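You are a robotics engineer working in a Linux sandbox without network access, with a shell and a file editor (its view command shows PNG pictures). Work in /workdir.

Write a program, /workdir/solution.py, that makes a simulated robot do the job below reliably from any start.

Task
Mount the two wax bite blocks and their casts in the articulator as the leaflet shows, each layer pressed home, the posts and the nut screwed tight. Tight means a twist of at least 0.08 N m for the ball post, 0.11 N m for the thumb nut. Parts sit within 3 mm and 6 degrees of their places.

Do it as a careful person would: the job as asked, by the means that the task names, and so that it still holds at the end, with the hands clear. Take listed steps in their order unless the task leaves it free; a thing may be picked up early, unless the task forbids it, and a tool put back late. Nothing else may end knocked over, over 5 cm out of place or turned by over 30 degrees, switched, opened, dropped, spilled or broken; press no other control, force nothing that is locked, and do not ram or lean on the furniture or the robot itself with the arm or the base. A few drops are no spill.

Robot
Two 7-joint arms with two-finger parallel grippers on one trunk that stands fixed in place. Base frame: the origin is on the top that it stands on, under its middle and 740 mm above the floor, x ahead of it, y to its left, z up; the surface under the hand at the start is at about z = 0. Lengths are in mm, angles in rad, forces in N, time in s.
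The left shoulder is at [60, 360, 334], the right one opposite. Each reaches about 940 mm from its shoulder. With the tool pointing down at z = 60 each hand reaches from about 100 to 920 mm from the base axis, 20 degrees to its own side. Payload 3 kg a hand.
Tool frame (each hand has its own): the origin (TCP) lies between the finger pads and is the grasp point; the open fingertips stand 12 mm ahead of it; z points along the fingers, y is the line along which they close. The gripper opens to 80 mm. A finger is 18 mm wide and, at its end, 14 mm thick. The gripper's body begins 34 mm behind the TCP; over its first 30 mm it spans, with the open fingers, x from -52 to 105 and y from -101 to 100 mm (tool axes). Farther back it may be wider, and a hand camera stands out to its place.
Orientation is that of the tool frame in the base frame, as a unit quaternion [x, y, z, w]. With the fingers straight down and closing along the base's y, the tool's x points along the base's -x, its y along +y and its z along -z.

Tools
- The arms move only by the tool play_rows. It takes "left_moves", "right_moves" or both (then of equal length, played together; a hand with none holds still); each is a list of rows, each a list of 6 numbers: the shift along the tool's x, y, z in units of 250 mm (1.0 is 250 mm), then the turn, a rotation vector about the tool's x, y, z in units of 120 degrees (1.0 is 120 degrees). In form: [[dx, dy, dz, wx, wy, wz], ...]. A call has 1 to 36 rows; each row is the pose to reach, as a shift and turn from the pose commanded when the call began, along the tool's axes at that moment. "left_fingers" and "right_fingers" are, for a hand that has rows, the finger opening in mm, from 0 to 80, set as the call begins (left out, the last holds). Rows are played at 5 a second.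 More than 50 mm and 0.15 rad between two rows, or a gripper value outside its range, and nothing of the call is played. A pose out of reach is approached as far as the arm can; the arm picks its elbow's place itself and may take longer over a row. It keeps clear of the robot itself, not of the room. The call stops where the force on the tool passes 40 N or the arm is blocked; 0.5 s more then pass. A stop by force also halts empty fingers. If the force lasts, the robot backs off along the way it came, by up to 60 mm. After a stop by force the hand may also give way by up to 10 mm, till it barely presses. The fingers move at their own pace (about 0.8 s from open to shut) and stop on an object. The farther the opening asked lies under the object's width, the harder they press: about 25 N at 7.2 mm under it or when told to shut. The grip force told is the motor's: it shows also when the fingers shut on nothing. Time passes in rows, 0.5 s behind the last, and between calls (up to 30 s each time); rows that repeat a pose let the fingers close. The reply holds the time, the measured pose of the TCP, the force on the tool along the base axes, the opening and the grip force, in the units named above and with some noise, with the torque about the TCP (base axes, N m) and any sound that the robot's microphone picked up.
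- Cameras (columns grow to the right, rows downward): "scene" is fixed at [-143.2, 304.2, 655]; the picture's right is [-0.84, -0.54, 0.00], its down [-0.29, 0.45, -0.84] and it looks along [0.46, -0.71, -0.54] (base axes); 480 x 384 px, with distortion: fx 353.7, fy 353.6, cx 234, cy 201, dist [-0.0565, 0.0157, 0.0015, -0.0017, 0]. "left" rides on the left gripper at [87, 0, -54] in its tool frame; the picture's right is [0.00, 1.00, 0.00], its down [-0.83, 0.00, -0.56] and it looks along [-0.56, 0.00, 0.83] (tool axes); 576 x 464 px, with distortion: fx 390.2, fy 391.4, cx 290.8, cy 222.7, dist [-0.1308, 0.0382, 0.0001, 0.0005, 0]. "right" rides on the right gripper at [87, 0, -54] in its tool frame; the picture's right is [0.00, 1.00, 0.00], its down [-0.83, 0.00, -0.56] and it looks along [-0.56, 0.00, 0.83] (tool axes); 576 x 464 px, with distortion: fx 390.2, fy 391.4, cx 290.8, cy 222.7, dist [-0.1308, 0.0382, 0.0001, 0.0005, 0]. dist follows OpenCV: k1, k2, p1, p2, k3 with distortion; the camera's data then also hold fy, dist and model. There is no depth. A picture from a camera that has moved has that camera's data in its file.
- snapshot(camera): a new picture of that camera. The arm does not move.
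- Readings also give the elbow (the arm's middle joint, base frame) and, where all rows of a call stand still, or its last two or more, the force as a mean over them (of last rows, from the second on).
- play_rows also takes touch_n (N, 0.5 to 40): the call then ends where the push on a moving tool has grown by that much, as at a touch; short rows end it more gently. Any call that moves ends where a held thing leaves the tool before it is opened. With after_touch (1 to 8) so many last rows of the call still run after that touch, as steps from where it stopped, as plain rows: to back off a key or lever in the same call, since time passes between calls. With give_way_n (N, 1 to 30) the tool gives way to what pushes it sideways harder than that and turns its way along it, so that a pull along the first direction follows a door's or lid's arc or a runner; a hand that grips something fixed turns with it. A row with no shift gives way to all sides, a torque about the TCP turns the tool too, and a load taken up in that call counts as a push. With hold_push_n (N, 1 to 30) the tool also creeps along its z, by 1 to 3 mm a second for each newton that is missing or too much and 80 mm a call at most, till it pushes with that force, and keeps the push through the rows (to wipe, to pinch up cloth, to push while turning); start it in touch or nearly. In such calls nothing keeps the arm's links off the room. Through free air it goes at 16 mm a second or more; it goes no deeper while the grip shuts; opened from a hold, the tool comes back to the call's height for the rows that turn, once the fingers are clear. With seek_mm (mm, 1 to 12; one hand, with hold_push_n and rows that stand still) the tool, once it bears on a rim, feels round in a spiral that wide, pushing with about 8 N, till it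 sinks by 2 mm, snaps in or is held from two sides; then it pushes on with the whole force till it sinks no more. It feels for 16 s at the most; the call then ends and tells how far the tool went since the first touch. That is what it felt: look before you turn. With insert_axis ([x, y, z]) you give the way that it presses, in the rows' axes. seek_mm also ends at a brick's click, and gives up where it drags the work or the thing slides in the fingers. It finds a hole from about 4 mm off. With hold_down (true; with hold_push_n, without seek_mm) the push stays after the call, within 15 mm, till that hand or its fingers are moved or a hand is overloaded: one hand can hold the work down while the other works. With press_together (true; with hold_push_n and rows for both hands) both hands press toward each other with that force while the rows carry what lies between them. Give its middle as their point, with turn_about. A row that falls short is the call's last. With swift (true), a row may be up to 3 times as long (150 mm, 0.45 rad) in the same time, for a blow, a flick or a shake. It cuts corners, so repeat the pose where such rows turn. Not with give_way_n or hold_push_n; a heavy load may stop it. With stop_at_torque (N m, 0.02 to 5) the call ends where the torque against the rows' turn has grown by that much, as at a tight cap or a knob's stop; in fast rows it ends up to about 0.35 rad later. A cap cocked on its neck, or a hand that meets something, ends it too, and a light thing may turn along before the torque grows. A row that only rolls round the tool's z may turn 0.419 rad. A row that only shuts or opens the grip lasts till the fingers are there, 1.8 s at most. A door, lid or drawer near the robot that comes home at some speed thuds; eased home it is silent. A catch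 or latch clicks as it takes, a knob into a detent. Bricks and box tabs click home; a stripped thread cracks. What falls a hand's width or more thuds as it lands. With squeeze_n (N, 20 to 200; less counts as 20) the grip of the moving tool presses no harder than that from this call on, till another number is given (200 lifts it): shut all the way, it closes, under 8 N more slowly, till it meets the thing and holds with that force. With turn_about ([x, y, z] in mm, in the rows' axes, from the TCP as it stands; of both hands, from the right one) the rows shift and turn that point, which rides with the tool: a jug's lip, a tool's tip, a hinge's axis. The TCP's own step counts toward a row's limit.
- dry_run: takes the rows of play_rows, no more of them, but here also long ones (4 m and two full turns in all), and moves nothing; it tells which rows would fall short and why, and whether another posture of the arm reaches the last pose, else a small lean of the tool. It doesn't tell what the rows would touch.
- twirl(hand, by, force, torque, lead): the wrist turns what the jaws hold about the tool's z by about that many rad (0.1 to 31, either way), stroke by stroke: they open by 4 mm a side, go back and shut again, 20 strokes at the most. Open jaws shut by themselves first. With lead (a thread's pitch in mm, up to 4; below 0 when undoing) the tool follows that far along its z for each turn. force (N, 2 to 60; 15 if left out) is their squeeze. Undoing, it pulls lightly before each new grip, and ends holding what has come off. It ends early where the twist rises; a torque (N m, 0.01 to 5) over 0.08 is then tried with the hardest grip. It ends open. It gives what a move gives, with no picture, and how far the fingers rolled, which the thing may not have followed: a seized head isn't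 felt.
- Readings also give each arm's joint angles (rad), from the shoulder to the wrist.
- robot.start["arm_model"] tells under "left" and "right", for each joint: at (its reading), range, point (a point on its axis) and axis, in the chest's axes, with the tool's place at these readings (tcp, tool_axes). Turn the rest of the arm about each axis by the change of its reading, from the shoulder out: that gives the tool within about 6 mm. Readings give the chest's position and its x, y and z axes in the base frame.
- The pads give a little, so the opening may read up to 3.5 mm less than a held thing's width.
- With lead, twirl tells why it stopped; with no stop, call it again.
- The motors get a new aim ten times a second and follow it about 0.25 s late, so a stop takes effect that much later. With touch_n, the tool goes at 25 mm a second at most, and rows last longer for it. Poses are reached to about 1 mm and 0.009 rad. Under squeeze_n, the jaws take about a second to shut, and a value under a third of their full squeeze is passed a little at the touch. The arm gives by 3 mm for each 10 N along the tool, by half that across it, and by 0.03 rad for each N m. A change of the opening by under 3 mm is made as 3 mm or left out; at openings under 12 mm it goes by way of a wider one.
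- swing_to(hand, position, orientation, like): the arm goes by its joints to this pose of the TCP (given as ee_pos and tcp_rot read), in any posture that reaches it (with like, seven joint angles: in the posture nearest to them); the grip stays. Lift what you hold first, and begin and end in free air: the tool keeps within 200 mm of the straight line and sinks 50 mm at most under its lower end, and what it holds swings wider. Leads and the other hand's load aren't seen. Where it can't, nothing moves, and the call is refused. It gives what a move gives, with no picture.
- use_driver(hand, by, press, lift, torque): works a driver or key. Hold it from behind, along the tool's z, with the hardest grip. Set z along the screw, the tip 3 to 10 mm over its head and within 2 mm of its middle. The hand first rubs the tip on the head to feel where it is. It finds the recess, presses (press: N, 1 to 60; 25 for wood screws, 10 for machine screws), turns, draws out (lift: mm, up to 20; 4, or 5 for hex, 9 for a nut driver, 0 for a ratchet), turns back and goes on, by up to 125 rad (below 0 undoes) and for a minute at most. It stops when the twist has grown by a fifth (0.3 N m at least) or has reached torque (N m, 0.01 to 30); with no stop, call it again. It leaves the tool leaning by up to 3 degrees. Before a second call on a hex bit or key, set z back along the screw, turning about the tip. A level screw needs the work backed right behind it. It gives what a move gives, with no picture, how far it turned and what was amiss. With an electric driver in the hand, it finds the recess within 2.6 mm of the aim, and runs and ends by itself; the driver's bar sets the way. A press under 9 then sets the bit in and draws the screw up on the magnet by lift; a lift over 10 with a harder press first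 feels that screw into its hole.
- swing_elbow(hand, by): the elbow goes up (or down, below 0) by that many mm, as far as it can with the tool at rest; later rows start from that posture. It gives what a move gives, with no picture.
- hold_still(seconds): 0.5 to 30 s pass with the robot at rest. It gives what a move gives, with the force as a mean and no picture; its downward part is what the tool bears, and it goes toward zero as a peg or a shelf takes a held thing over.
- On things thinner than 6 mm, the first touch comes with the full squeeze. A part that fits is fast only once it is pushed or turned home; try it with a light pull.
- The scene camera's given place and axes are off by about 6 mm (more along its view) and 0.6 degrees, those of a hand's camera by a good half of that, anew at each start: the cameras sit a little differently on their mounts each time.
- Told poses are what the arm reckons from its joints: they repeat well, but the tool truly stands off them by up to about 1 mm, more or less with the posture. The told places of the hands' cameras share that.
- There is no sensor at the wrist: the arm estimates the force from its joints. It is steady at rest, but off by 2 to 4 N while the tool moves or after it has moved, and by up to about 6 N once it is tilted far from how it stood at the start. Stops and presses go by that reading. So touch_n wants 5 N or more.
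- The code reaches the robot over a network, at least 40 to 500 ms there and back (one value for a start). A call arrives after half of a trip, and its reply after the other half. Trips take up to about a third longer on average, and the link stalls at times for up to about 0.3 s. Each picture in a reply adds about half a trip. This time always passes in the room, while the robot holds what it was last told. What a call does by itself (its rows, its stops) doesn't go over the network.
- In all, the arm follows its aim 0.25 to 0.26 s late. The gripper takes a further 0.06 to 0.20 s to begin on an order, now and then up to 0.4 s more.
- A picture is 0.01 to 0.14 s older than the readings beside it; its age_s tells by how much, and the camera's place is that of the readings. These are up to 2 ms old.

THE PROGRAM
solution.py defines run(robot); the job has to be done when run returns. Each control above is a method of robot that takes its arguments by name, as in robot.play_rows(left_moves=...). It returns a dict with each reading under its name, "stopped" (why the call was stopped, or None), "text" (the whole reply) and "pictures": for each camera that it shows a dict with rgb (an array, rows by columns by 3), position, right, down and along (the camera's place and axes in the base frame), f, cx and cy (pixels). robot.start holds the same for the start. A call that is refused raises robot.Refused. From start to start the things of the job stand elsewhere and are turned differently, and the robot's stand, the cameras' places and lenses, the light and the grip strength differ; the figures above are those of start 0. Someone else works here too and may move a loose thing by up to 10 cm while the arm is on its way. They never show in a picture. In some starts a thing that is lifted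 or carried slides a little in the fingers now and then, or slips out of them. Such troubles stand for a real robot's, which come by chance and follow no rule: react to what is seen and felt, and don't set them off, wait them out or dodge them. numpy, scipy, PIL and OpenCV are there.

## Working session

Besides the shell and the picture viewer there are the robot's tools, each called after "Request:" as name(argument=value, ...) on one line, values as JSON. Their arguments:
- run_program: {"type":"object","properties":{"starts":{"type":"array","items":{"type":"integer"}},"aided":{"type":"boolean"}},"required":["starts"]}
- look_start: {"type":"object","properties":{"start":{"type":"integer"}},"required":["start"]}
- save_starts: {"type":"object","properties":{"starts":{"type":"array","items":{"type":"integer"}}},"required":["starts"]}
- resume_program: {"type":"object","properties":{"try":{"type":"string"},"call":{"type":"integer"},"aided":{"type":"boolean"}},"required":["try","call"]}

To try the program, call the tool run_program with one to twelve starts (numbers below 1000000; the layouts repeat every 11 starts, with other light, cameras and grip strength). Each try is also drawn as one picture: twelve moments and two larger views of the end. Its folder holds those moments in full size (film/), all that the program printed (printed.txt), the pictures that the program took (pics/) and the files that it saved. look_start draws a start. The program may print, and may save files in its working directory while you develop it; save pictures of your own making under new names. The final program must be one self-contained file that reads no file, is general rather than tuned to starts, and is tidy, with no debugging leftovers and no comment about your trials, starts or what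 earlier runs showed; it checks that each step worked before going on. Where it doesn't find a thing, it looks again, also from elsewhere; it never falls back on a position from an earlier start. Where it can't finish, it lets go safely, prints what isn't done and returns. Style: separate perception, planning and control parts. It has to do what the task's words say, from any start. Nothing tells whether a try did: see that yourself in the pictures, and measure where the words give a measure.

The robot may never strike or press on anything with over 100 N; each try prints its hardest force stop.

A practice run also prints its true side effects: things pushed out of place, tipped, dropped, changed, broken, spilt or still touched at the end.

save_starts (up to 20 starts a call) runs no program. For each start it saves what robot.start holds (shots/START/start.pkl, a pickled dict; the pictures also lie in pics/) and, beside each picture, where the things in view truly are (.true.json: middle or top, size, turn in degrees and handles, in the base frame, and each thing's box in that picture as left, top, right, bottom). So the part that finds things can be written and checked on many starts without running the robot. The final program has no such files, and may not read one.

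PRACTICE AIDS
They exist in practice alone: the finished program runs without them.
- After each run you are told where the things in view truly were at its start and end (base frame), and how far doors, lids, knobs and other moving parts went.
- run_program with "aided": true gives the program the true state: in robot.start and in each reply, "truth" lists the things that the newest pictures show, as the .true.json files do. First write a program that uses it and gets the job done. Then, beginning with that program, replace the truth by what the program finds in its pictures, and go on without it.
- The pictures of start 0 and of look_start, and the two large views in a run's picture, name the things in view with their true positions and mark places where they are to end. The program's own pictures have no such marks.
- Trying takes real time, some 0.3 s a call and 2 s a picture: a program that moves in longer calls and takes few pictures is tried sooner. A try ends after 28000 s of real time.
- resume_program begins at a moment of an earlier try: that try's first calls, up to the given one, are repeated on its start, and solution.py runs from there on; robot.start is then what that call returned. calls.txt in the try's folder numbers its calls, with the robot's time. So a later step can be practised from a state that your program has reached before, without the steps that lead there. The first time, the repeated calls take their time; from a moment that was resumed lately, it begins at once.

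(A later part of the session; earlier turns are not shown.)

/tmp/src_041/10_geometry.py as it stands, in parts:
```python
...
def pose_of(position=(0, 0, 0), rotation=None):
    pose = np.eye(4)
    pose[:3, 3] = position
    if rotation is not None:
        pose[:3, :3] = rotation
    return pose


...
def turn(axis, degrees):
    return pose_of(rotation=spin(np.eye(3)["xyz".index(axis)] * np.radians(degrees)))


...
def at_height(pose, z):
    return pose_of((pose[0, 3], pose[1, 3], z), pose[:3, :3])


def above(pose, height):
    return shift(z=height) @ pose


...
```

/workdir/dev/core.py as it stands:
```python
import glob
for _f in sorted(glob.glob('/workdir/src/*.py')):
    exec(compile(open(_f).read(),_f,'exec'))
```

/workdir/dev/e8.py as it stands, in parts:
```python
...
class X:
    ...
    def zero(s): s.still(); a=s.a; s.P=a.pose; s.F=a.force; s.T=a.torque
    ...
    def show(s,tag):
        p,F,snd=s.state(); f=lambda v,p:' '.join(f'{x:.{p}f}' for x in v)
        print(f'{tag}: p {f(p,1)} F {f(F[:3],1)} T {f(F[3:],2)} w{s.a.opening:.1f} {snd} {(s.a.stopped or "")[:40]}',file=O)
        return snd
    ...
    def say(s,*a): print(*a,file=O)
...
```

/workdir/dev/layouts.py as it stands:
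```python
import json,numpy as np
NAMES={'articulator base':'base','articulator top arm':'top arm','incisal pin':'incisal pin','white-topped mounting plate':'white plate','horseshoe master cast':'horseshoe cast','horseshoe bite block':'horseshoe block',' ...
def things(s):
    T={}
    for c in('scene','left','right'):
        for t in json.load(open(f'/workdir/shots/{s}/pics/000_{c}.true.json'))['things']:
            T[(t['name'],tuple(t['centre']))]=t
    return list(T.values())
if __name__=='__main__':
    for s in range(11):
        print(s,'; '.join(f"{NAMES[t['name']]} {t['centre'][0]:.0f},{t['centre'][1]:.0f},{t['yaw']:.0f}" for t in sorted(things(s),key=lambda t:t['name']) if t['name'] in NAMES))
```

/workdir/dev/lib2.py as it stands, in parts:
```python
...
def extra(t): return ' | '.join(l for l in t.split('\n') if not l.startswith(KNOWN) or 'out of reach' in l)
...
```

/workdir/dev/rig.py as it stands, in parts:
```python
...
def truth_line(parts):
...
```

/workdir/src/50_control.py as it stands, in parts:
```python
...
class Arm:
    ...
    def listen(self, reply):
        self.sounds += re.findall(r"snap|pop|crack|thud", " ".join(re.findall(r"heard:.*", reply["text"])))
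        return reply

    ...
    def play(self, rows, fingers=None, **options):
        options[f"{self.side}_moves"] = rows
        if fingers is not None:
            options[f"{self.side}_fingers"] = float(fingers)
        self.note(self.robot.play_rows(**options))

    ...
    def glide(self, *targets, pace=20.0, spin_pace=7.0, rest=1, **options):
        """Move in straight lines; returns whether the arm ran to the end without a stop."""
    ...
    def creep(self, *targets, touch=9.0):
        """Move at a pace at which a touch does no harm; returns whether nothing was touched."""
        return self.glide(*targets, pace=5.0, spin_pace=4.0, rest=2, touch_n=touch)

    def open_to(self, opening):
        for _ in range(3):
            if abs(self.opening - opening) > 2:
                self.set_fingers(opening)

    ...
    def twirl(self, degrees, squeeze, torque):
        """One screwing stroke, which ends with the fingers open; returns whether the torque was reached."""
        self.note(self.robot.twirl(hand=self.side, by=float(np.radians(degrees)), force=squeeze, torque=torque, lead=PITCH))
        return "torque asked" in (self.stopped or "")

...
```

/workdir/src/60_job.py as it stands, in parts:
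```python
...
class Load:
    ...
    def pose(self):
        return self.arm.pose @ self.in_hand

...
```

```bash
cd /workdir/runs; for r in 043_start57 043_start56; do sed -n '/===== thumb nut/,$p' $r/trace.txt | grep -v "grasp w\|take " | sed 's/; the commanded pose.*//; s/  */ /g' | cut -c1-200 | head -22; done; sed -n '480,490p' 043_start57/calls.txt; cat ../dev/lib2.py | head -50
```

```text
[458 1078s] ===== thumb nut
[458 1078s] towards_mounting thumb nut . -> <thumb nut 0.0 l w26 y280 t0 r0 > l w26 y110 t0 r0 @[ 263.3 -167.6 135.6 -89.5 0. ]>
[463 1094s] fit locate s=0.96 n=139 d=[ 1.7 0.5 -0.2 0. 0. -0. ]
[470 1111s] put_on l w26 y110 t0 r0
[472 1114s] fit measure_held s=0.92 n=141 d=[ 0.1 -0.3 -0.6 -0.2 0.9 1.4]
[472 1114s] fit locate_articulator s=0.72 n=1560 d=[ 0.2 0.3 -0.7 -0. -0.1 0.2]
[480 1126s] press over floor 11.3:-1(1) 10.1:-1(2) 10.0:3(1) 10.0:5(1) 10.0:7(1)
[481 1127s] lower [ 263.4 -167.8 153.5 23.1 179.3] -> 6.99
[484 1133s] fit locate_articulator s=0.71 n=1320 d=[ 0.1 -0.2 -0.6 -0. -0.1 -0.2]
[484 1133s] fit locate s=0.95 n=140 d=[ 0.3 0.2 -0.5 1. -0.1 0. ]
[484 1133s] inspect thumb nut [ -0.5 -0.2 6.4 -170.8 1. ]
[484 1133s] tighten thumb nut
[484 1133s] turning thumb nut . -> (l w26 y110 t0 r0, 80)
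[486 1133s] fit locate_articulator s=0.71 n=1323 d=[-0. 0. -0.5 -0. -0.1 0. ]
[486 1133s] fit locate s=0.95 n=140 d=[-0.4 -0.2 1. -1. -0.4 -0. ]
[486 1133s] inspect thumb nut [-0.4 -0.2 6.4 -0. 1. ]
[492 1150s] ! heard: pop | fingers rolled: 1.047 | strokes: 1 | stopped: it has come off its thread and is still held
[506 1171s] press over floor 2.6:2(1) 2.6:7(2) 2.6:8(1) 2.5:13(2) 2.5:15(3) 2.5:17(1) 2.4:19(1) 1.1:19(1) 0.8:21(1) 0.8:24(1)
[510 1178s] ! heard: snap
[511 1179s] ! heard: pop
[512 1181s] rock_home left [ 263.5 -167.3 159.2 0. 180. ] 80 -> 40
[525 1208s] ! heard: snap
[408 948s] ===== thumb nut
[408 948s] towards_mounting thumb nut . -> <thumb nut 0.0 l w26 y140 t0 r0 > l w26 y200 t0 r0 @[ 257.4 -172.3 136.5 -92.8 0. ]>
[413 964s] fit locate s=0.94 n=140 d=[ 0.2 -0.2 0.6 -0. 0. 0. ]
[420 978s] put_on l w26 y200 t0 r0
[422 980s] fit measure_held s=0.97 n=141 d=[ 0.1 0.8 -0.1 0.4 0.5 -0.4]
[422 980s] fit locate_articulator s=0.71 n=1978 d=[-0.1 0.1 -0.1 0. -0. -0.1]
[430 991s] press over floor 12.5:0(0) 11.3:0(0) 9.7:-1(1) 9.6:3(1) 9.6:6(2)
[431 992s] lower [ 257.4 -172.1 154.2 126.9 179.6] -> 6.61
[434 997s] fit locate_articulator s=0.78 n=1487 d=[ 0.2 -0.4 -0.1 0. -0. -0.1]
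[434 997s] fit locate s=0.96 n=141 d=[-0.1 -0.7 -0.3 0.2 0.2 -0. ]
[434 997s] inspect thumb nut [ 0. 0.2 6.5 60.1 0.2]
[434 997s] tighten thumb nut
[434 997s] turning thumb nut . -> (l w26 y280 t0 r0, 80)
[437 1001s] fit locate_articulator s=0.73 n=804 d=[-0.3 -0.1 -0.5 0.1 -0. -0.1]
[437 1001s] fit locate s=0.90 n=140 d=[-0.1 0.4 0.7 1.2 0.1 0. ]
[437 1001s] inspect thumb nut [0.2 0.5 6.6 0.1 1.2]
[442 1012s] ! heard: pop, pop
[443 1019s] ! heard: snap | fingers rolled: 1.396 | strokes: 2
[455 1036s] press over floor 2.9:4(2) 2.9:7(2) 2.8:9(1) 2.8:13(2) 2.8:14(2) 2.7:18(2) 2.7:20(1) 2.6:24(1)
[465 1052s] rock_home left [ 257.1 -172.3 159.2 0. 180. ] 80 -> 80
[482 1081s] press over floor 2.5:2(1) 2.5:5(1) 2.5:10(3) 2.5:11(2) 2.4:16(3) 2.4:18(2) 2.4:22(2) 2.4:24(0)
[490 1093s] ! heard: pop
480 1126.0 s play_rows
481 1127.4 s play_rows
482 1129.6 s play_rows
483 1132.8 s play_rows
484 1133.1 s snapshot
485 1134.5 s dry_run
486 1134.8 s snapshot
487 1138.7 s play_rows
488 1140.0 s play_rows
489 1142.6 s play_rows
490 1144.2 s play_rows
import sys,time,pickle; sys.path.insert(0,'/workdir/dev')
from core import *
from layouts import NAMES
np.set_printoptions(precision=1,suppress=True,linewidth=200)
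CENTRE={'base':-5,'top arm':-2.5,'horseshoe cast':-1,'keyed cast':-1,'horseshoe block':2,'palate block':2}
import os
_n=int(os.getcwd().split('start')[-1].split('_')[0]) if 'start' in os.getcwd() else 3; START=_n if os.path.exists(f'/workdir/shots/{_n}') else _n%11
def tpose(t):
    n=NAMES[t['name']]; return pose_of([*t['centre'][:2],t['foot_top_z'][0]])@turn('z',t['yaw'])@shift(0,-CENTRE.get(n,0),0)
def xyzr(p): r=np.degrees(spin_of(p)); return np.r_[p[:3,3],r]
KNOWN=('time','left','right','chest','stops so far')
def extra(t): return ' | '.join(l for l in t.split('\n') if not l.startswith(KNOWN) or 'out of reach' in l)
class Spy:
    """robot proxy that keeps truth and pictures"""
    def __init__(s,r): s.r=r; s.start=dict(pickle.load(open('/workdir/shots/%d/start.pkl'%START,'rb')),**{k:v for k,v in r.start.items() if v is not None}); s.Refused=r.Refused; s.T={}; s.pics=[]; s.take(r.start); s.last=r.start
    def take(s,o):
        posts=[t for t in o.get('truth',[]) if t['name']=='ball post']
        if posts: s.posts=posts
        for t in o.get('truth',[]):
            if t['name'] in NAMES: s.T[NAMES[t['name']]]=t
    def __getattr__(s,n):
        f=getattr(s.r,n)
        def g(**k):
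            o=f(**k); s.take(o); s.last=o
            if 'time' in o: s.time=o['time']
            return o
        return g
class Lab:
    def __init__(s,robot,cal=None):
        s.r=Spy(robot); s.arms={k:Arm(s.r,k) for k in('left','right')}; s.views=[]
        for k,a in s.arms.items():
            if cal: c=cal[k]; a.correction=pose_of(c[:3],spin(np.array(c[3:])/1000))
    def look(s,a,tag=''):
        v=a.look(); s.views.append(dict(pic=s.r.last['pictures'][a.side],cor=a.correction,w=a.opening,tag=tag,truth=s.r.last.get('truth'),side=a.side)); pickle.dump(s.views,open('views.pkl','wb')); return v
    def rep(s,a,tag): print(' ',tag,a.pose[:3,3],'F',a.force,'Tz %.3f'%a.torque[2],'w',a.opening,extra(a.text))
    def pt(s,n): t=s.r.T[n]; print('   TRUE',n,t['centre'],t['yaw'],t['tilt'],t['foot_top_z'])
    def things(s,a,skip=()):
        D={n:placed_balls(MESHES[n],tpose(t)) for n,t in s.r.T.items() if n in MESHES and n!='post'}
        for i,t in enumerate(s.r.posts): D[f'post{i}']=placed_balls(MESHES['post'],tpose(t))
        o=s.arms['left' if a.side=='right' else 'right']
        D['other']=np.vstack([o.chain.column(),np.vstack(o.chain.links(o.joints))+(0,0,0,20)])
        y,z=np.meshgrid(np.arange(-700,700,20),np.arange(0,270,15)); D['leaflet']=np.c_[542+0.576*z.ravel()+11.5,y.ravel(),z.ravel(),np.full(y.size,10)]
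        D['mast']=np.c_[np.linspace((-30,0,0),(-90,0,500),12),np.full(12,65)]
        return {k:v for k,v in D.items() if k not in skip}
    def go(s,a,tool,skip=(),load=None,q=None):
        if q is None:
            q,c=a.chain.postures(tool); q=q[0]; assert np.isfinite(c[0]),'no posture'
        t=time.time(); way=Space(a.chain,s.things(a,skip)).route(a.joints,q,a.opening,load); t=time.time()-t
        assert way is not None,'no route'
        for j in way:
```

```bash
cd /workdir; cat > solution.py <<'E'
import sys; sys.path.insert(0,'/workdir/dev')
from e8 import *
def run(robot):
    x=X(robot,'left',LEAFLET[2:6]+LEAFLET[9:11]); a=x.a; R=x.R
    def tr():
        a.listen(R.snapshot(camera='left')); t=R.T['thumb nut']; x.say('   nut',t['centre'],t['foot_top_z'],t['yaw'],truth_line(x.parts))
    tr(); a.open_to(8)
    top=pose_of((263.5,-167.3,168.8),a.pose[:3,:3])@turn('z',-20)
    a.glide(above(top,2),pace=5,spin_pace=8.4,rest=2); x.zero(); z=top[2,3]
    def stroke(F,deg=120,per=12,**k):
        nonlocal z
        n=int(deg/per); t=R.now
        a.play([[0.]*6]*4+[[0,0,0,0,0,(i+1)*per/120] for i in range(n)]+[[0,0,0,0,0,n*per/120]]*2,hold_push_n=F,**k)
        z=a.pose[2,3]; x.show(f'F{F} z{z:.2f} {R.now-t:.0f}s')
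        a.glide(at_height(a.pose,z+3+F*0.3),at_height(top,z+3+F*0.3),at_height(top,z+1),spin_pace=8.4,rest=1)
    for i in range(21):
        stroke(8)
        if i%4==0: tr()
    tr()
    for F in (15,22,28):
        stroke(F,60,4); tr()
    a.glide(above(a.pose,10)); a.open_to(40); a.creep(at_height(top,153.2))
    a.twirl(20,20,0.08); x.say(extra(R.last['text'])); tr()
    a.twirl(20,20,0.13); x.say(extra(R.last['text'])); tr()
E
```

```text
(no output)
```

Request:
resume_program(try="043_start57", call=486, aided=true)

```text
start 57: the program ran to its end; ended at 1368 s after 70 calls; force stops 3, the hardest at 74 N; side effects: none; picture: runs/053_start57/film.png
truly, at the start (base frame, mm): articulator base middle [259.0, -172.0, 12.0], turned -89.0 degrees; articulator top arm middle [475.0, -162.0, 9.0], turned 0.0 degrees; incisal pin middle [359.0, -383.0, 69.0], turned -85.0 degrees; white-topped mounting plate middle [151.0, -41.0, 13.0], turned -83.0 degrees; horseshoe master cast middle [329.0, -13.0, 14.0], turned -83.0 degrees; horseshoe bite block middle [450.0, -10.0, 10.0], turned -72.0 degrees; palate bite block middle [179.0, -301.0, 10.0], turned -105.0 degrees; keyed master cast middle [315.0, -300.0, 13.0], turned -74.0 degrees; blue-topped mounting plate middle [469.0, -296.0, 19.0], turned -90.0 degrees; ball post middle [252.0, -393.0, 64.0], turned 95.0 degrees; ball post middle [307.0, -387.0, 64.0], turned 95.0 degrees; incisal table middle [250.0, 11.0, 7.0], turned 70.0 degrees; thumb nut middle [364.0, 63.0, 8.0], turned 88.0 degrees; orange towel middle [251.0, -583.0, 18.0], its own corners [[272.0, -569.0, 3.0], [321.0, -685.0, 12.0], [185.0, -613.0, 6.0], [235.0, -440.0, 3.0]], 34% lying open; bite leaflet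 middle [648.0, -182.0, 133.0], turned -89.0 degrees; post holder middle [307.0, -387.0, 17.0], turned -85.0 degrees
truly, at the end (base frame, mm): articulator base middle [258.0, -170.0, 12.0], turned -89.0 degrees; articulator top arm middle [261.0, -169.0, 128.0], turned -89.0 degrees; incisal pin middle [358.0, -383.0, 69.0], turned -85.0 degrees; white-topped mounting plate middle [263.0, -170.0, 26.0], turned -89.0 degrees; horseshoe master cast middle [262.0, -170.0, 47.0], turned -88.0 degrees; horseshoe bite block middle [257.0, -168.0, 64.0], turned -91.0 degrees; palate bite block middle [257.0, -168.0, 84.0], turned -92.0 degrees; keyed master cast middle [262.0, -168.0, 100.0], turned -92.0 degrees; blue-topped mounting plate middle [263.0, -168.0, 127.0], turned -92.0 degrees; ball post middle [329.0, -218.0, 71.0], turned -2.0 degrees; ball post middle [326.0, -118.0, 71.0], turned -14.0 degrees; incisal table middle [195.0, -171.0, 21.0], turned 1.0 degrees; thumb nut middle [263.0, -168.0, 144.0], turned 151.0 degrees; post holder middle [307.0, -387.0, 17.0], turned -85.0 degrees; blue stone cast middle [244.0, 130.0, 11.0], turned -95.0 degrees; waxed lower denture middle [340.0, 130.0, 11.0], turned -84.0 degrees
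```

```bash
cd /workdir/runs/053_start57; cut -c1-220 x.txt; cat printed.txt | tail -5
```

```text
   nut [263.0, -168.0, 150.0] [142.0, 157.0] 179.0 horb -1,-0,-1 y1 | palb -1,-0,-0 y0 | keyc -2,0,-0 y0 | blup -2,0,-1 y0 | topa -1,1,-1 y0 | thun -2,0,5
F8 z169.30 4s: p 0.6 -1.0 2.0 0.7 0.1 119.8 F 3.5 -1.1 -9.6 T -0.11 -0.23 0.10 w9.0 pop 
   nut [263.0, -169.0, 150.0] [142.0, 157.0] 77.0 horb -1,-0,-1 y1 | palb -1,-0,-0 y0 | keyc -2,0,-0 y0 | blup -1,0,-1 y0 | topa -2,1,-1 y0 | thun -1,0,5
F8 z169.20 4s: p -1.3 -1.4 2.1 -0.1 0.1 119.4 F 3.0 -2.4 -7.2 T -0.33 -0.03 -0.08 w9.0  
F8 z168.60 4s: p -0.9 0.2 2.7 0.3 0.3 119.8 F 2.9 -3.5 -8.4 T -0.29 -0.21 0.23 w9.0  
F8 z168.30 4s: p -0.6 -0.5 3.0 0.3 -0.3 119.7 F 4.1 -3.3 -10.1 T -0.17 -0.32 -0.18 w9.0  
F8 z167.90 4s: p -1.1 0.1 3.4 0.2 0.1 119.7 F 1.7 -2.3 -8.9 T -0.08 -0.10 0.02 w8.6  
   nut [263.0, -168.0, 148.0] [141.0, 156.0] -12.0 horb -2,-1,-1 y-1 | palb -2,-0,-0 y-1 | keyc -2,0,-0 y-1 | blup -2,0,-1 y-1 | topa -1,1,-1 y0 | thun -2,0,4
F8 z167.80 4s: p -0.9 -0.1 3.5 0.6 0.2 120.1 F 0.9 -3.5 -9.9 T -0.17 -0.35 0.16 w9.0  
F8 z167.40 4s: p -0.2 -0.2 3.9 0.3 0.1 120.0 F 2.3 -3.8 -8.6 T -0.33 -0.26 0.13 w9.0  
F8 z167.20 4s: p -1.2 -0.2 4.1 0.2 0.5 119.7 F 4.3 -1.9 -8.4 T 0.10 -0.23 0.04 w9.0  
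F8 z166.70 4s: p -0.4 -0.2 4.6 0.3 -0.3 119.6 F 2.6 -1.5 -10.9 T 0.15 0.04 -0.29 w9.0  
   nut [263.0, -168.0, 147.0] [139.0, 155.0] -110.0 horb -2,-1,-1 y-2 | palb -2,-1,-0 y-2 | keyc -2,0,-0 y-2 | blup -2,0,-1 y-2 | topa -1,1,-1 y0 | thun -2,0,2
F8 z166.60 4s: p -1.7 0.1 4.7 0.5 0.5 119.7 F 4.2 -4.0 -7.1 T -0.16 -0.18 0.14 w9.0  
F8 z166.10 4s: p -0.1 -0.7 5.2 -0.0 -0.0 120.0 F 3.4 -2.8 -10.0 T -0.23 -0.27 -0.04 w9.0  
F8 z165.90 4s: p -0.9 -0.0 5.4 0.2 0.2 119.6 F 1.8 -1.7 -8.1 T -0.08 -0.06 -0.01 w9.0  
F8 z165.70 4s: p -0.8 -0.5 5.6 0.3 -0.0 120.0 F 3.6 -2.9 -9.0 T -0.32 -0.35 -0.01 w9.0  
   nut [263.0, -168.0, 146.0] [138.0, 153.0] 152.0 horb -2,-1,-1 y-2 | palb -2,-1,-0 y-3 | keyc -2,0,-0 y-3 | blup -2,0,-1 y-3 | topa -2,1,-1 y0 | thun -2,0,1
F8 z165.20 4s: p -1.1 0.1 6.1 0.5 -0.1 119.8 F 3.3 -0.0 -9.4 T 0.34 -0.27 0.06 w9.0  
F8 z165.00 4s: p -0.7 -0.5 6.3 0.2 0.5 119.4 F 2.5 -2.7 -9.9 T -0.16 -0.19 -0.07 w9.0  
F8 z164.80 4s: p -0.5 0.3 6.5 0.1 0.0 119.7 F 2.2 -3.2 -8.3 T 0.02 -0.08 0.12 w9.0  
F8 z164.30 4s: p -1.2 0.1 7.0 0.8 0.3 119.8 F 2.6 -1.8 -8.2 T 0.05 -0.09 0.24 w9.0  
   nut [263.0, -168.0, 145.0] [137.0, 152.0] 64.0 horb -2,-1,-1 y-3 | palb -2,-1,-0 y-3 | keyc -2,0,-0 y-3 | blup -2,0,-1 y-3 | topa -2,1,-1 y0 | thun -2,0,0
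F8 z164.00 4s: p 0.0 -0.9 7.3 0.2 -0.1 120.0 F 5.0 -2.6 -10.5 T -0.09 0.06 0.10 w9.0  
F8 z163.80 4s: p -1.2 0.4 7.5 0.1 0.2 119.7 F 2.8 -3.7 -10.3 T 0.11 -0.27 -0.09 w8.6  
F8 z163.10 4s: p -2.2 0.1 8.2 0.4 0.0 119.7 F 0.2 -0.9 -9.5 T -0.11 -0.26 0.35 w8.6  
F8 z163.10 4s: p -0.8 -0.5 8.2 0.2 0.1 119.7 F 1.4 -1.5 -9.5 T 0.09 -0.54 0.31 w9.0 pop 
   nut [263.0, -170.0, 144.0] [137.0, 152.0] 157.0 horb -0,-0,-0 y-2 | palb -0,-0,-0 y-3 | keyc 0,-0,1 y-3 | blup 0,-0,0 y-3 | topa 1,0,0 y0 | thun 0,-0,0
   nut [263.0, -170.0, 144.0] [137.0, 152.0] 157.0 horb -0,-0,-0 y-2 | palb -0,-0,-0 y-3 | keyc 0,-0,1 y-3 | blup 0,-0,0 y-3 | topa 1,0,0 y0 | thun 0,-0,0
F15 z163.10 4s: p -0.0 -0.1 8.2 -0.0 0.5 18.8 F 1.2 0.3 -1.5 T 0.27 -0.37 0.14 w8.6 snap snap pop pop stopped in row 11 (left hand): the force
   nut [263.0, -170.0, 144.0] [137.0, 152.0] 157.0 horb -0,-0,-0 y-2 | palb -1,-0,-0 y-3 | keyc 0,-0,1 y-3 | blup 0,-0,0 y-3 | topa 0,0,0 y0 | thun 0,-0,0
F22 z163.00 4s: p 2.5 -3.0 8.3 -0.0 0.6 35.0 F 2.6 2.1 -3.7 T 0.40 -0.47 0.14 w8.6 snap snap pop pop stopped in row 15 (left hand): the force
   nut [264.0, -170.0, 144.0] [137.0, 152.0] 157.0 horb -0,-0,-0 y-1 | palb -0,-0,-0 y-2 | keyc 0,1,1 y-2 | blup 0,-0,0 y-2 | topa 1,1,0 y1 | thun 0,1,0
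F28 z163.20 2s: p 0.2 -0.8 8.1 0.3 0.5 0.7 F 1.0 -1.5 -1.9 T -0.10 -0.38 0.12 w8.6 snap snap pop pop stopped in row 6 (left hand): the force 
   nut [264.0, -170.0, 144.0] [137.0, 152.0] 157.0 horb -0,-0,-0 y-1 | palb -0,-0,-0 y-1 | keyc 0,1,1 y-2 | blup 0,-0,0 y-2 | topa 1,1,0 y1 | thun 0,1,0
heard: pop | fingers rolled: 0.017 | strokes: 2 | stopped: the twist at the wrist rose to the torque asked for
   nut [263.0, -169.0, 144.0] [136.0, 151.0] 153.0 horb -1,-1,-1 y-1 | palb -1,-1,-0 y-1 | keyc -1,0,-0 y-2 | blup -1,0,-1 y-2 | topa -1,1,-1 y1 | thun -1,0,-1
fingers rolled: 0.035 | strokes: 2 | stopped: the twist at the wrist rose to the torque asked for
   nut [263.0, -168.0, 144.0] [136.0, 151.0] 151.0 horb -2,-0,-1 y-2 | palb -2,-0,-0 y-3 | keyc -2,0,-0 y-3 | blup -2,0,-1 y-3 | topa -1,1,-1 y0 | thun -2,0,-1
```

```bash
cd /workdir/runs; grep -l "top arm" */printed.txt | tr '\n' ' '; echo; for r in 026_start3 027_start3 028_start3 029_start3 030_start3; do [ -f $r/printed.txt ] && { echo == $r; grep -n -A7 "top arm" $r/printed.txt | cut -c1-200 | head -16; }; done 2>/dev/null | head -70
```

```text
003_start1/printed.txt 006_start3/printed.txt 028_start3/printed.txt 029_start3/printed.txt 030_start3/printed.txt 032_start22/printed.txt 032_start24/printed.txt 034_start40/printed.txt 034_start44/printed.txt 043_start54/printed.txt 043_start59/printed.txt 
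== 026_start3
== 027_start3
== 028_start3
2:[247] ahead_of second ball post . -> (top arm, <3.1 l w32 y270 t0 r7 > l w32 y270 t0 r0 @[270. -10.   0.] -135>) 2s
3:[247] relocate top arm <3.1 l w32 y270 t0 r7 > l w32 y270 t0 r0 @[270. -10.   0.] -135>
4:[247] take top arm l w32 y270 t0 r7
5-      fit locate s=0.88 n=656 d=[-0.1 -0.2 -0.3  0.  -0.  -0. ] sd=[0.1 0.1 0.1 0.1 0.1 0.1]
6-[255]    grasp w=31.6 f=30.9
7-[256] set_down left l w32 y270 t0 r0 [ 270.  -10.    0. -135.    0.]
8-      fit measure_held s=0.87 n=701 d=[-0.1  0.9  0.3  6.5  0.3 -0. ] sd=[0.1 0.1 0.1 0.1 0.1 0.1]
9-[266]    press over floor 6.9:1(1) 5.6:0(1) 4.4:0(1) 3.9:3(1) 3.9:5(1)
10-[269] for_mounting second ball post . -> <1.6 l w18 y290 t18 r0 > l w18 y20 t18 r0 @[ 130. -150.    0.] 0> 2s
11-[269] relocate second ball post <1.6 l w18 y290 t18 r0 > l w18 y20 t18 r0 @[ 130. -150.    0.] 0>
== 029_start3
4:[406] bring top arm
5:[406] for_mounting top arm . -> <0.0 l w32 y90 t0 r0 > l w32 y90 t0 r0 @[ 306.  -164.2  119.5] -96> 1s
6:[406] take top arm l w32 y90 t0 r0
7-      fit locate s=0.26 n=517 d=[-1.8  5.6  1.4  0.1  0.   2.8] sd=[0.1 0.3 0.3 0.1 0.1 0.1]
8-Traceback (most recent call last):
9-  File "<frozen runpy>", line 203, in _run_module_as_main
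10-  File "<frozen runpy>", line 88, in _run_code
13-  File "solution.py", line 10, in run
--
28:core.Setback: the top arm is not where it was seen before
== 030_start3
2:[247] ahead_of second ball post . -> (top arm, <3.2 r w32 y90 t0 r-7 > r w32 y90 t0 r-7 @[270. -10.   0.] -135>) 2s
3:[247] relocate top arm <3.2 r w32 y90 t0 r-7 > r w32 y90 t0 r-7 @[270. -10.   0.] -135>
4:[247] take top arm r w32 y90 t0 r-7
5-      fit locate s=0.97 n=521 d=[ 0.5 -0.3 -0.1  0.1  0.   0. ] sd=[0.  0.1 0.1 0.1 0.1 0. ]
6-[254]    grasp w=31.6 f=30.9
7-[255] set_down right r w32 y90 t0 r-7 [ 270.  -10.    0. -135.    0.]
8-      fit measure_held s=0.93 n=484 d=[ 0.5 -1.1 -0.3 -0.1 -0.2  0.1] sd=[0.1 0.  0.1 0.1 0.1 0. ]
9-[265]    press over floor 6.4:0(1) 5.9:0(1) 4.4:-1(2) 4.1:4(2) 4.1:7(3)
10-[268] for_mounting second ball post . -> <0.7 l w18 y290 t18 r0 > l w18 y90 t18 r0 @[ 375.4 -120.    13.4] -96> 2s
11-[268] take second ball post l w18 y290 t18 r0
--
38:[368] bring top arm
39:[368] for_mounting top arm . -> <0.0 l w32 y90 t0 r0 > l w32 y90 t0 r0 @[ 306.  -163.6  119.9] -97> 1s
40:[368] take top arm l w32 y90 t0 r0
41-      fit locate s=0.96 n=520 d=[ 0.5  0.  -0.2  0.  -0.   0.1] sd=[0.  0.1 0.1 0.1 0.1 0. ]
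42-[376]    grasp w=31.6 f=31.6
```

```bash
cd /workdir/runs; for s in 52 53 54 55 56 57 58; do echo == $s; grep "TRUE" 043_start$s/trace.txt | sed -n '3,12p' | sed 's/.*TRUE //' | awk -F'|' '{printf "%s |%s |%s | n=%d %s\n",$3,$4,$6,NF,$NF}' | cut -c1-130; done; grep -h "heard" 043_start57/trace.txt | head -12 | cut -c1-80
```

```text
== 52
 horb -0,-0,0 y-1 loose 0 | | | n=3  horb -0,-0,0 y-1 loose 0
 horb -0,-0,1 y-1  | palb -0,-0,2 y-1 loose 1 | | n=4  palb -0,-0,2 y-1 loose 1
 horb -0,-0,1 y-1  | palb -0,-0,2 y-1  | | n=5  keyc 0,1,2 y-1 loose 1
 horb -0,-0,0 y0  | palb -0,-0,0 y0  | blup 0,-0,0 y0 loose 1 | n=6  blup 0,-0,0 y0 loose 1
 horb -0,-1,0 y0  | palb -0,-0,0 y0  | blup 0,-0,0 y0  | n=7  posp -1,0,0 loose 1
 horb -0,-0,0 y0  | palb 2,-1,0 y0  | blup 0,-0,0 y0  | n=8  posp 0,-0,0 loose 1
 horb -0,-0,-0 y0  | palb -0,-0,-0 y0  | blup 0,-0,0 y0  | n=9  inct -0,-0,-0 loose 1
 horb -0,-0,-0 y0  | palb -0,-0,-0 y0  | blup 0,-0,0 y0  | n=10  topa 0,-1,0 y0 loose 1
 horb -0,-1,-0 y-1  | palb -2,-0,-0 y-4  | blup -1,0,-1 y-4  | n=11  thun -1,0,-1 loose 1
 horb -0,-1,-0 y-1  | palb -1,-0,-0 y-6  | blup -1,0,0 y-5  | n=12  incp -1,0,-0 loose 1
== 53
 horb 0,-1,0 y0 loose 1 | | | n=3  horb 0,-1,0 y0 loose 1
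 horb 0,-0,1 y0  | palb 0,-0,2 y2 loose 1 | | n=4  palb 0,-0,2 y2 loose 1
 horb 0,-1,1 y0  | palb 0,-0,2 y2  | | n=5  keyc -0,-0,2 y0 loose 1
 horb 0,-0,0 y-1  | palb 0,-0,0 y2  | blup -1,-0,0 y0 loose 1 | n=6  blup -1,-0,0 y0 loose 1
 horb 0,-0,0 y0  | palb 0,-0,0 y3  | blup 0,0,0 y0  | n=7  posp -0,1,0 loose 1
 horb 0,-0,0 y-1  | palb 0,-0,0 y2  | blup -1,-0,0 y0  | n=8  posp 0,0,0 loose 1
 horb -1,-0,0 y-1  | palb 0,-0,0 y2  | blup -1,-0,0 y0  | n=9  inct -0,-0,0 loose 1
 horb -1,-0,0 y-1  | palb 0,-0,0 y2  | blup -1,-0,0 y-1  | n=10  topa -0,0,0 y0 loose 1
 horb 0,-1,-1 y0  | palb 0,-0,0 y3  | blup -1,-0,-0 y0  | n=11  thun -1,-0,-0 loose 1
 horb 0,-1,-1 y0  | palb 0,-0,0 y3  | blup -1,-0,-0 y-1  | n=12  incp 1,-0,0 t1 loose 1
== 54
 horb 0,-1,-0 y1 loose 0 | | | n=3  horb 0,-1,-0 y1 loose 0
 horb -1,-1,-0 y0  | palb -1,-1,-0 y3 loose 1 | | n=4  palb -1,-1,-0 y3 loose 1
 horb -2,-3,-1 y0  | palb -1,-3,-0 y3  | | n=5  keyc -1,-2,-0 y0 loose 1
 horb -1,-2,-1 y0  | palb -1,-2,-0 y3  | blup -1,-2,1 y0 loose 1 | n=6  blup -1,-2,1 y0 loose 1
 horb -1,-2,-1 y0  | palb -1,-2,-0 y3  | blup -0,-2,1 y-1  | n=7  posp 0,-0,-0 loose 1
 horb -1,-2,-1 y1  | palb -1,-2,-0 y3  | blup -0,-1,1 y0  | n=8  posp -0,-0,-0 loose 1
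 horb -1,-2,-1 y0  | palb -1,-2,-0 y2  | blup -1,-2,1 y-1  | n=9  inct -1,-0,-0 loose 1
 horb -1,-2,-1 y0  | palb -1,-2,-0 y2  | blup -0,-2,0 y-1  | n=10  topa -0,-2,0 y0 loose 1
 horb -1,-0,-1 y-4 t1  | palb 0,-0,-0 y-1 t1  | blup -0,-1,-1 y-4 t1  | n=11  thun -0,-1,-1 t1 loose 1
== 55
 horb 1,-0,0 y1 loose 0 | | | n=3  horb 1,-0,0 y1 loose 0
 horb 1,-0,0 y1  | palb 1,-0,0 y1 loose 0 | | n=4  palb 1,-0,0 y1 loose 0
 horb 1,-0,0 y0  | palb 1,-0,0 y0  | | n=5  keyc 0,-0,1 y0 loose 0
 horb 1,-0,0 y0  | palb 1,-0,0 y0  | blup 1,-0,0 y0 loose 0 | n=6  blup 1,-0,0 y0 loose 0
 horb -0,-1,0 y0  | palb -0,-1,0 y0  | blup 0,-0,0 y0  | n=7  posp 0,-0,0 loose 0
 horb -0,-1,0 y1  | palb -0,-0,0 y1  | blup -1,0,0 y0  | n=8  posp -1,-0,0 loose 0
 horb 1,-1,0 y1  | palb 1,-0,0 y1  | blup 0,-0,0 y0  | n=9  inct 0,-0,0 loose 0
 horb 1,-1,0 y1  | palb 1,-0,0 y1  | blup 0,-0,0 y0  | n=10  topa 1,-1,0 y0 loose 0
 horb -2,-1,-1 y-5  | palb -2,-1,0 y-4  | blup -2,-1,-0 y-4  | n=11  thun -2,-2,-0 loose 1
 horb -2,-1,-1 y-5  | palb -2,-1,0 y-5  | blup -2,-1,-0 y-5  | n=12  incp -2,-0,0 loose 1
== 56
 horb 0,-0,-0 y0 loose 0 | | | n=3  horb 0,-0,-0 y0 loose 0
 horb 1,-0,-1 y0  | palb 1,-0,-0 y0 loose 0 | | n=4  palb 1,-0,-0 y0 loose 0
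 horb 0,-0,-1 y0  | palb 0,-0,-0 y0  | | n=5  keyc 1,1,-0 y0 loose 0
 horb 0,-0,-1 y0  | palb 0,-0,-0 y0  | blup 1,1,-1 y0 loose 0 | n=6  blup 1,1,-1 y0 loose 0
 horb 0,-0,-1 y0  | palb 0,-0,0 y1  | blup 1,1,-0 y1  | n=7  posp 0,1,0 loose 0
 horb 0,-0,-1 y-1  | palb 0,-0,-0 y0  | blup -0,-0,-1 y0  | n=8  posp 0,0,-0 loose 0
 horb 0,-0,-1 y0  | palb 0,-0,-0 y0  | blup 1,0,-1 y0  | n=9  inct 0,-0,-0 loose 0
 horb 0,-0,-1 y0  | palb 0,-0,-0 y0  | blup 1,0,-1 y0  | n=10  topa -0,-1,-1 y0 loose 0
 horb 0,-1,-0 y-3  | palb -1,-1,-0 y-3  | blup -0,-0,0 y-4  | n=11  thun -0,-0,0 loose 1
 horb 0,-1,-0 y-3  | palb 0,-1,-0 y-3  | blup -0,-0,0 y-4  | n=12  incp 2,-1,-0 loose 1
== 57
 horb 0,-0,0 y1 loose 0 | | | n=3  horb 0,-0,0 y1 loose 0
 horb 0,-0,0 y1  | palb 0,-0,0 y0 loose 0 | | n=4  palb 0,-0,0 y0 loose 0
 horb 0,-0,0 y1  | palb 0,-0,0 y0  | | n=5  keyc -0,-0,1 y1 loose 0
 horb -1,-0,-1 y1  | palb -1,-0,0 y0  | blup -1,0,-0 y0 loose 0 | n=6  blup -1,0,-0 y0 loose 0
 horb -1,-1,-1 y0  | palb -1,-1,-0 y-1  | blup -1,-1,-1 y0  | n=7  posp 0,-1,-0 loose 0
 horb -1,-0,-1 y0  | palb -1,-0,-0 y0  | blup -1,0,-1 y0  | n=8  posp 0,1,-0 loose 0
 horb -1,-1,-1 y0  | palb -1,-1,-0 y0  | blup -1,0,-1 y0  | n=9  inct 1,-0,-0 loose 0
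 horb -1,-1,-1 y0  | palb -1,-1,-0 y0  | blup -1,0,-1 y0  | n=10  topa -1,-0,-1 y0 loose 0
 horb -1,-0,-1 y-5 t1  | palb -2,-0,-0 y-5 t1  | blup -2,-1,-1 y-5 t1  | n=11  thun -2,-1,-1 t1 loose 1
 horb -1,-0,-1 y-5 t1  | palb -2,-0,-0 y-5 t1  | blup -2,-1,-1 y-5 t1  | n=12  incp -2,-1,-0 loose 1
== 58
 horb 0,-1,0 y1 loose 0 | | | n=3  horb 0,-1,0 y1 loose 0
 horb 0,-1,0 y1  | palb 0,-1,0 y1 loose 0 | | n=4  palb 0,-1,0 y1 loose 0
 horb 0,-1,0 y1  | palb 0,-1,0 y1  | | n=5  keyc -0,-0,1 y0 loose 0
 horb 0,-1,-1 y1  | palb 0,-2,0 y1  | blup 1,-1,-0 y1 loose 0 | n=6  blup 1,-1,-0 y1 loose 0
 horb 1,-1,-1 y1  | palb 1,-1,0 y1  | blup 1,-1,-0 y0  | n=7  posp 0,-0,0 loose 0
 horb 0,-1,-1 y1  | palb 0,-2,0 y2  | blup 1,-1,-0 y1  | n=8  posp -0,-1,0 loose 0
 horb 0,-1,-1 y1  | palb 0,-2,-0 y1  | blup -0,-1,-1 y0  | n=9  inct -0,-0,-0 loose 0
 horb 0,-1,-1 y1  | palb 0,-2,-0 y1  | blup -0,-1,-1 y0  | n=10  topa -1,-2,-1 y0 loose 0
 horb -1,-0,-1 y-5 t1  | palb -1,-0,-0 y-3 t1  | blup -0,-1,-1 y-3 t1  | n=11  thun -0,-2,-1 t1 loose 1
 horb -1,1,-1 y-5 t1  | palb -1,-0,-0 y-3 t1  | blup -0,-1,-1 y-3 t1  | n=12  incp -0,-1,-0 loose 1
[57 114s]    ! heard: snap
[85 161s]    ! heard: snap
[109 202s]    ! heard: snap
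[158 304s]    ! heard: snap
[185 351s]    ! heard: snap
[237 443s]    ! heard: snap
[416 1005s]    ! heard: snap
[492 1150s]    ! heard: pop | fingers rolled: 1.047 | strokes: 1 | stopped: it h
[510 1178s]    ! heard: snap
[511 1179s]    ! heard: pop
[525 1208s]    ! heard: snap
[529 1217s]    ! heard: pop
```

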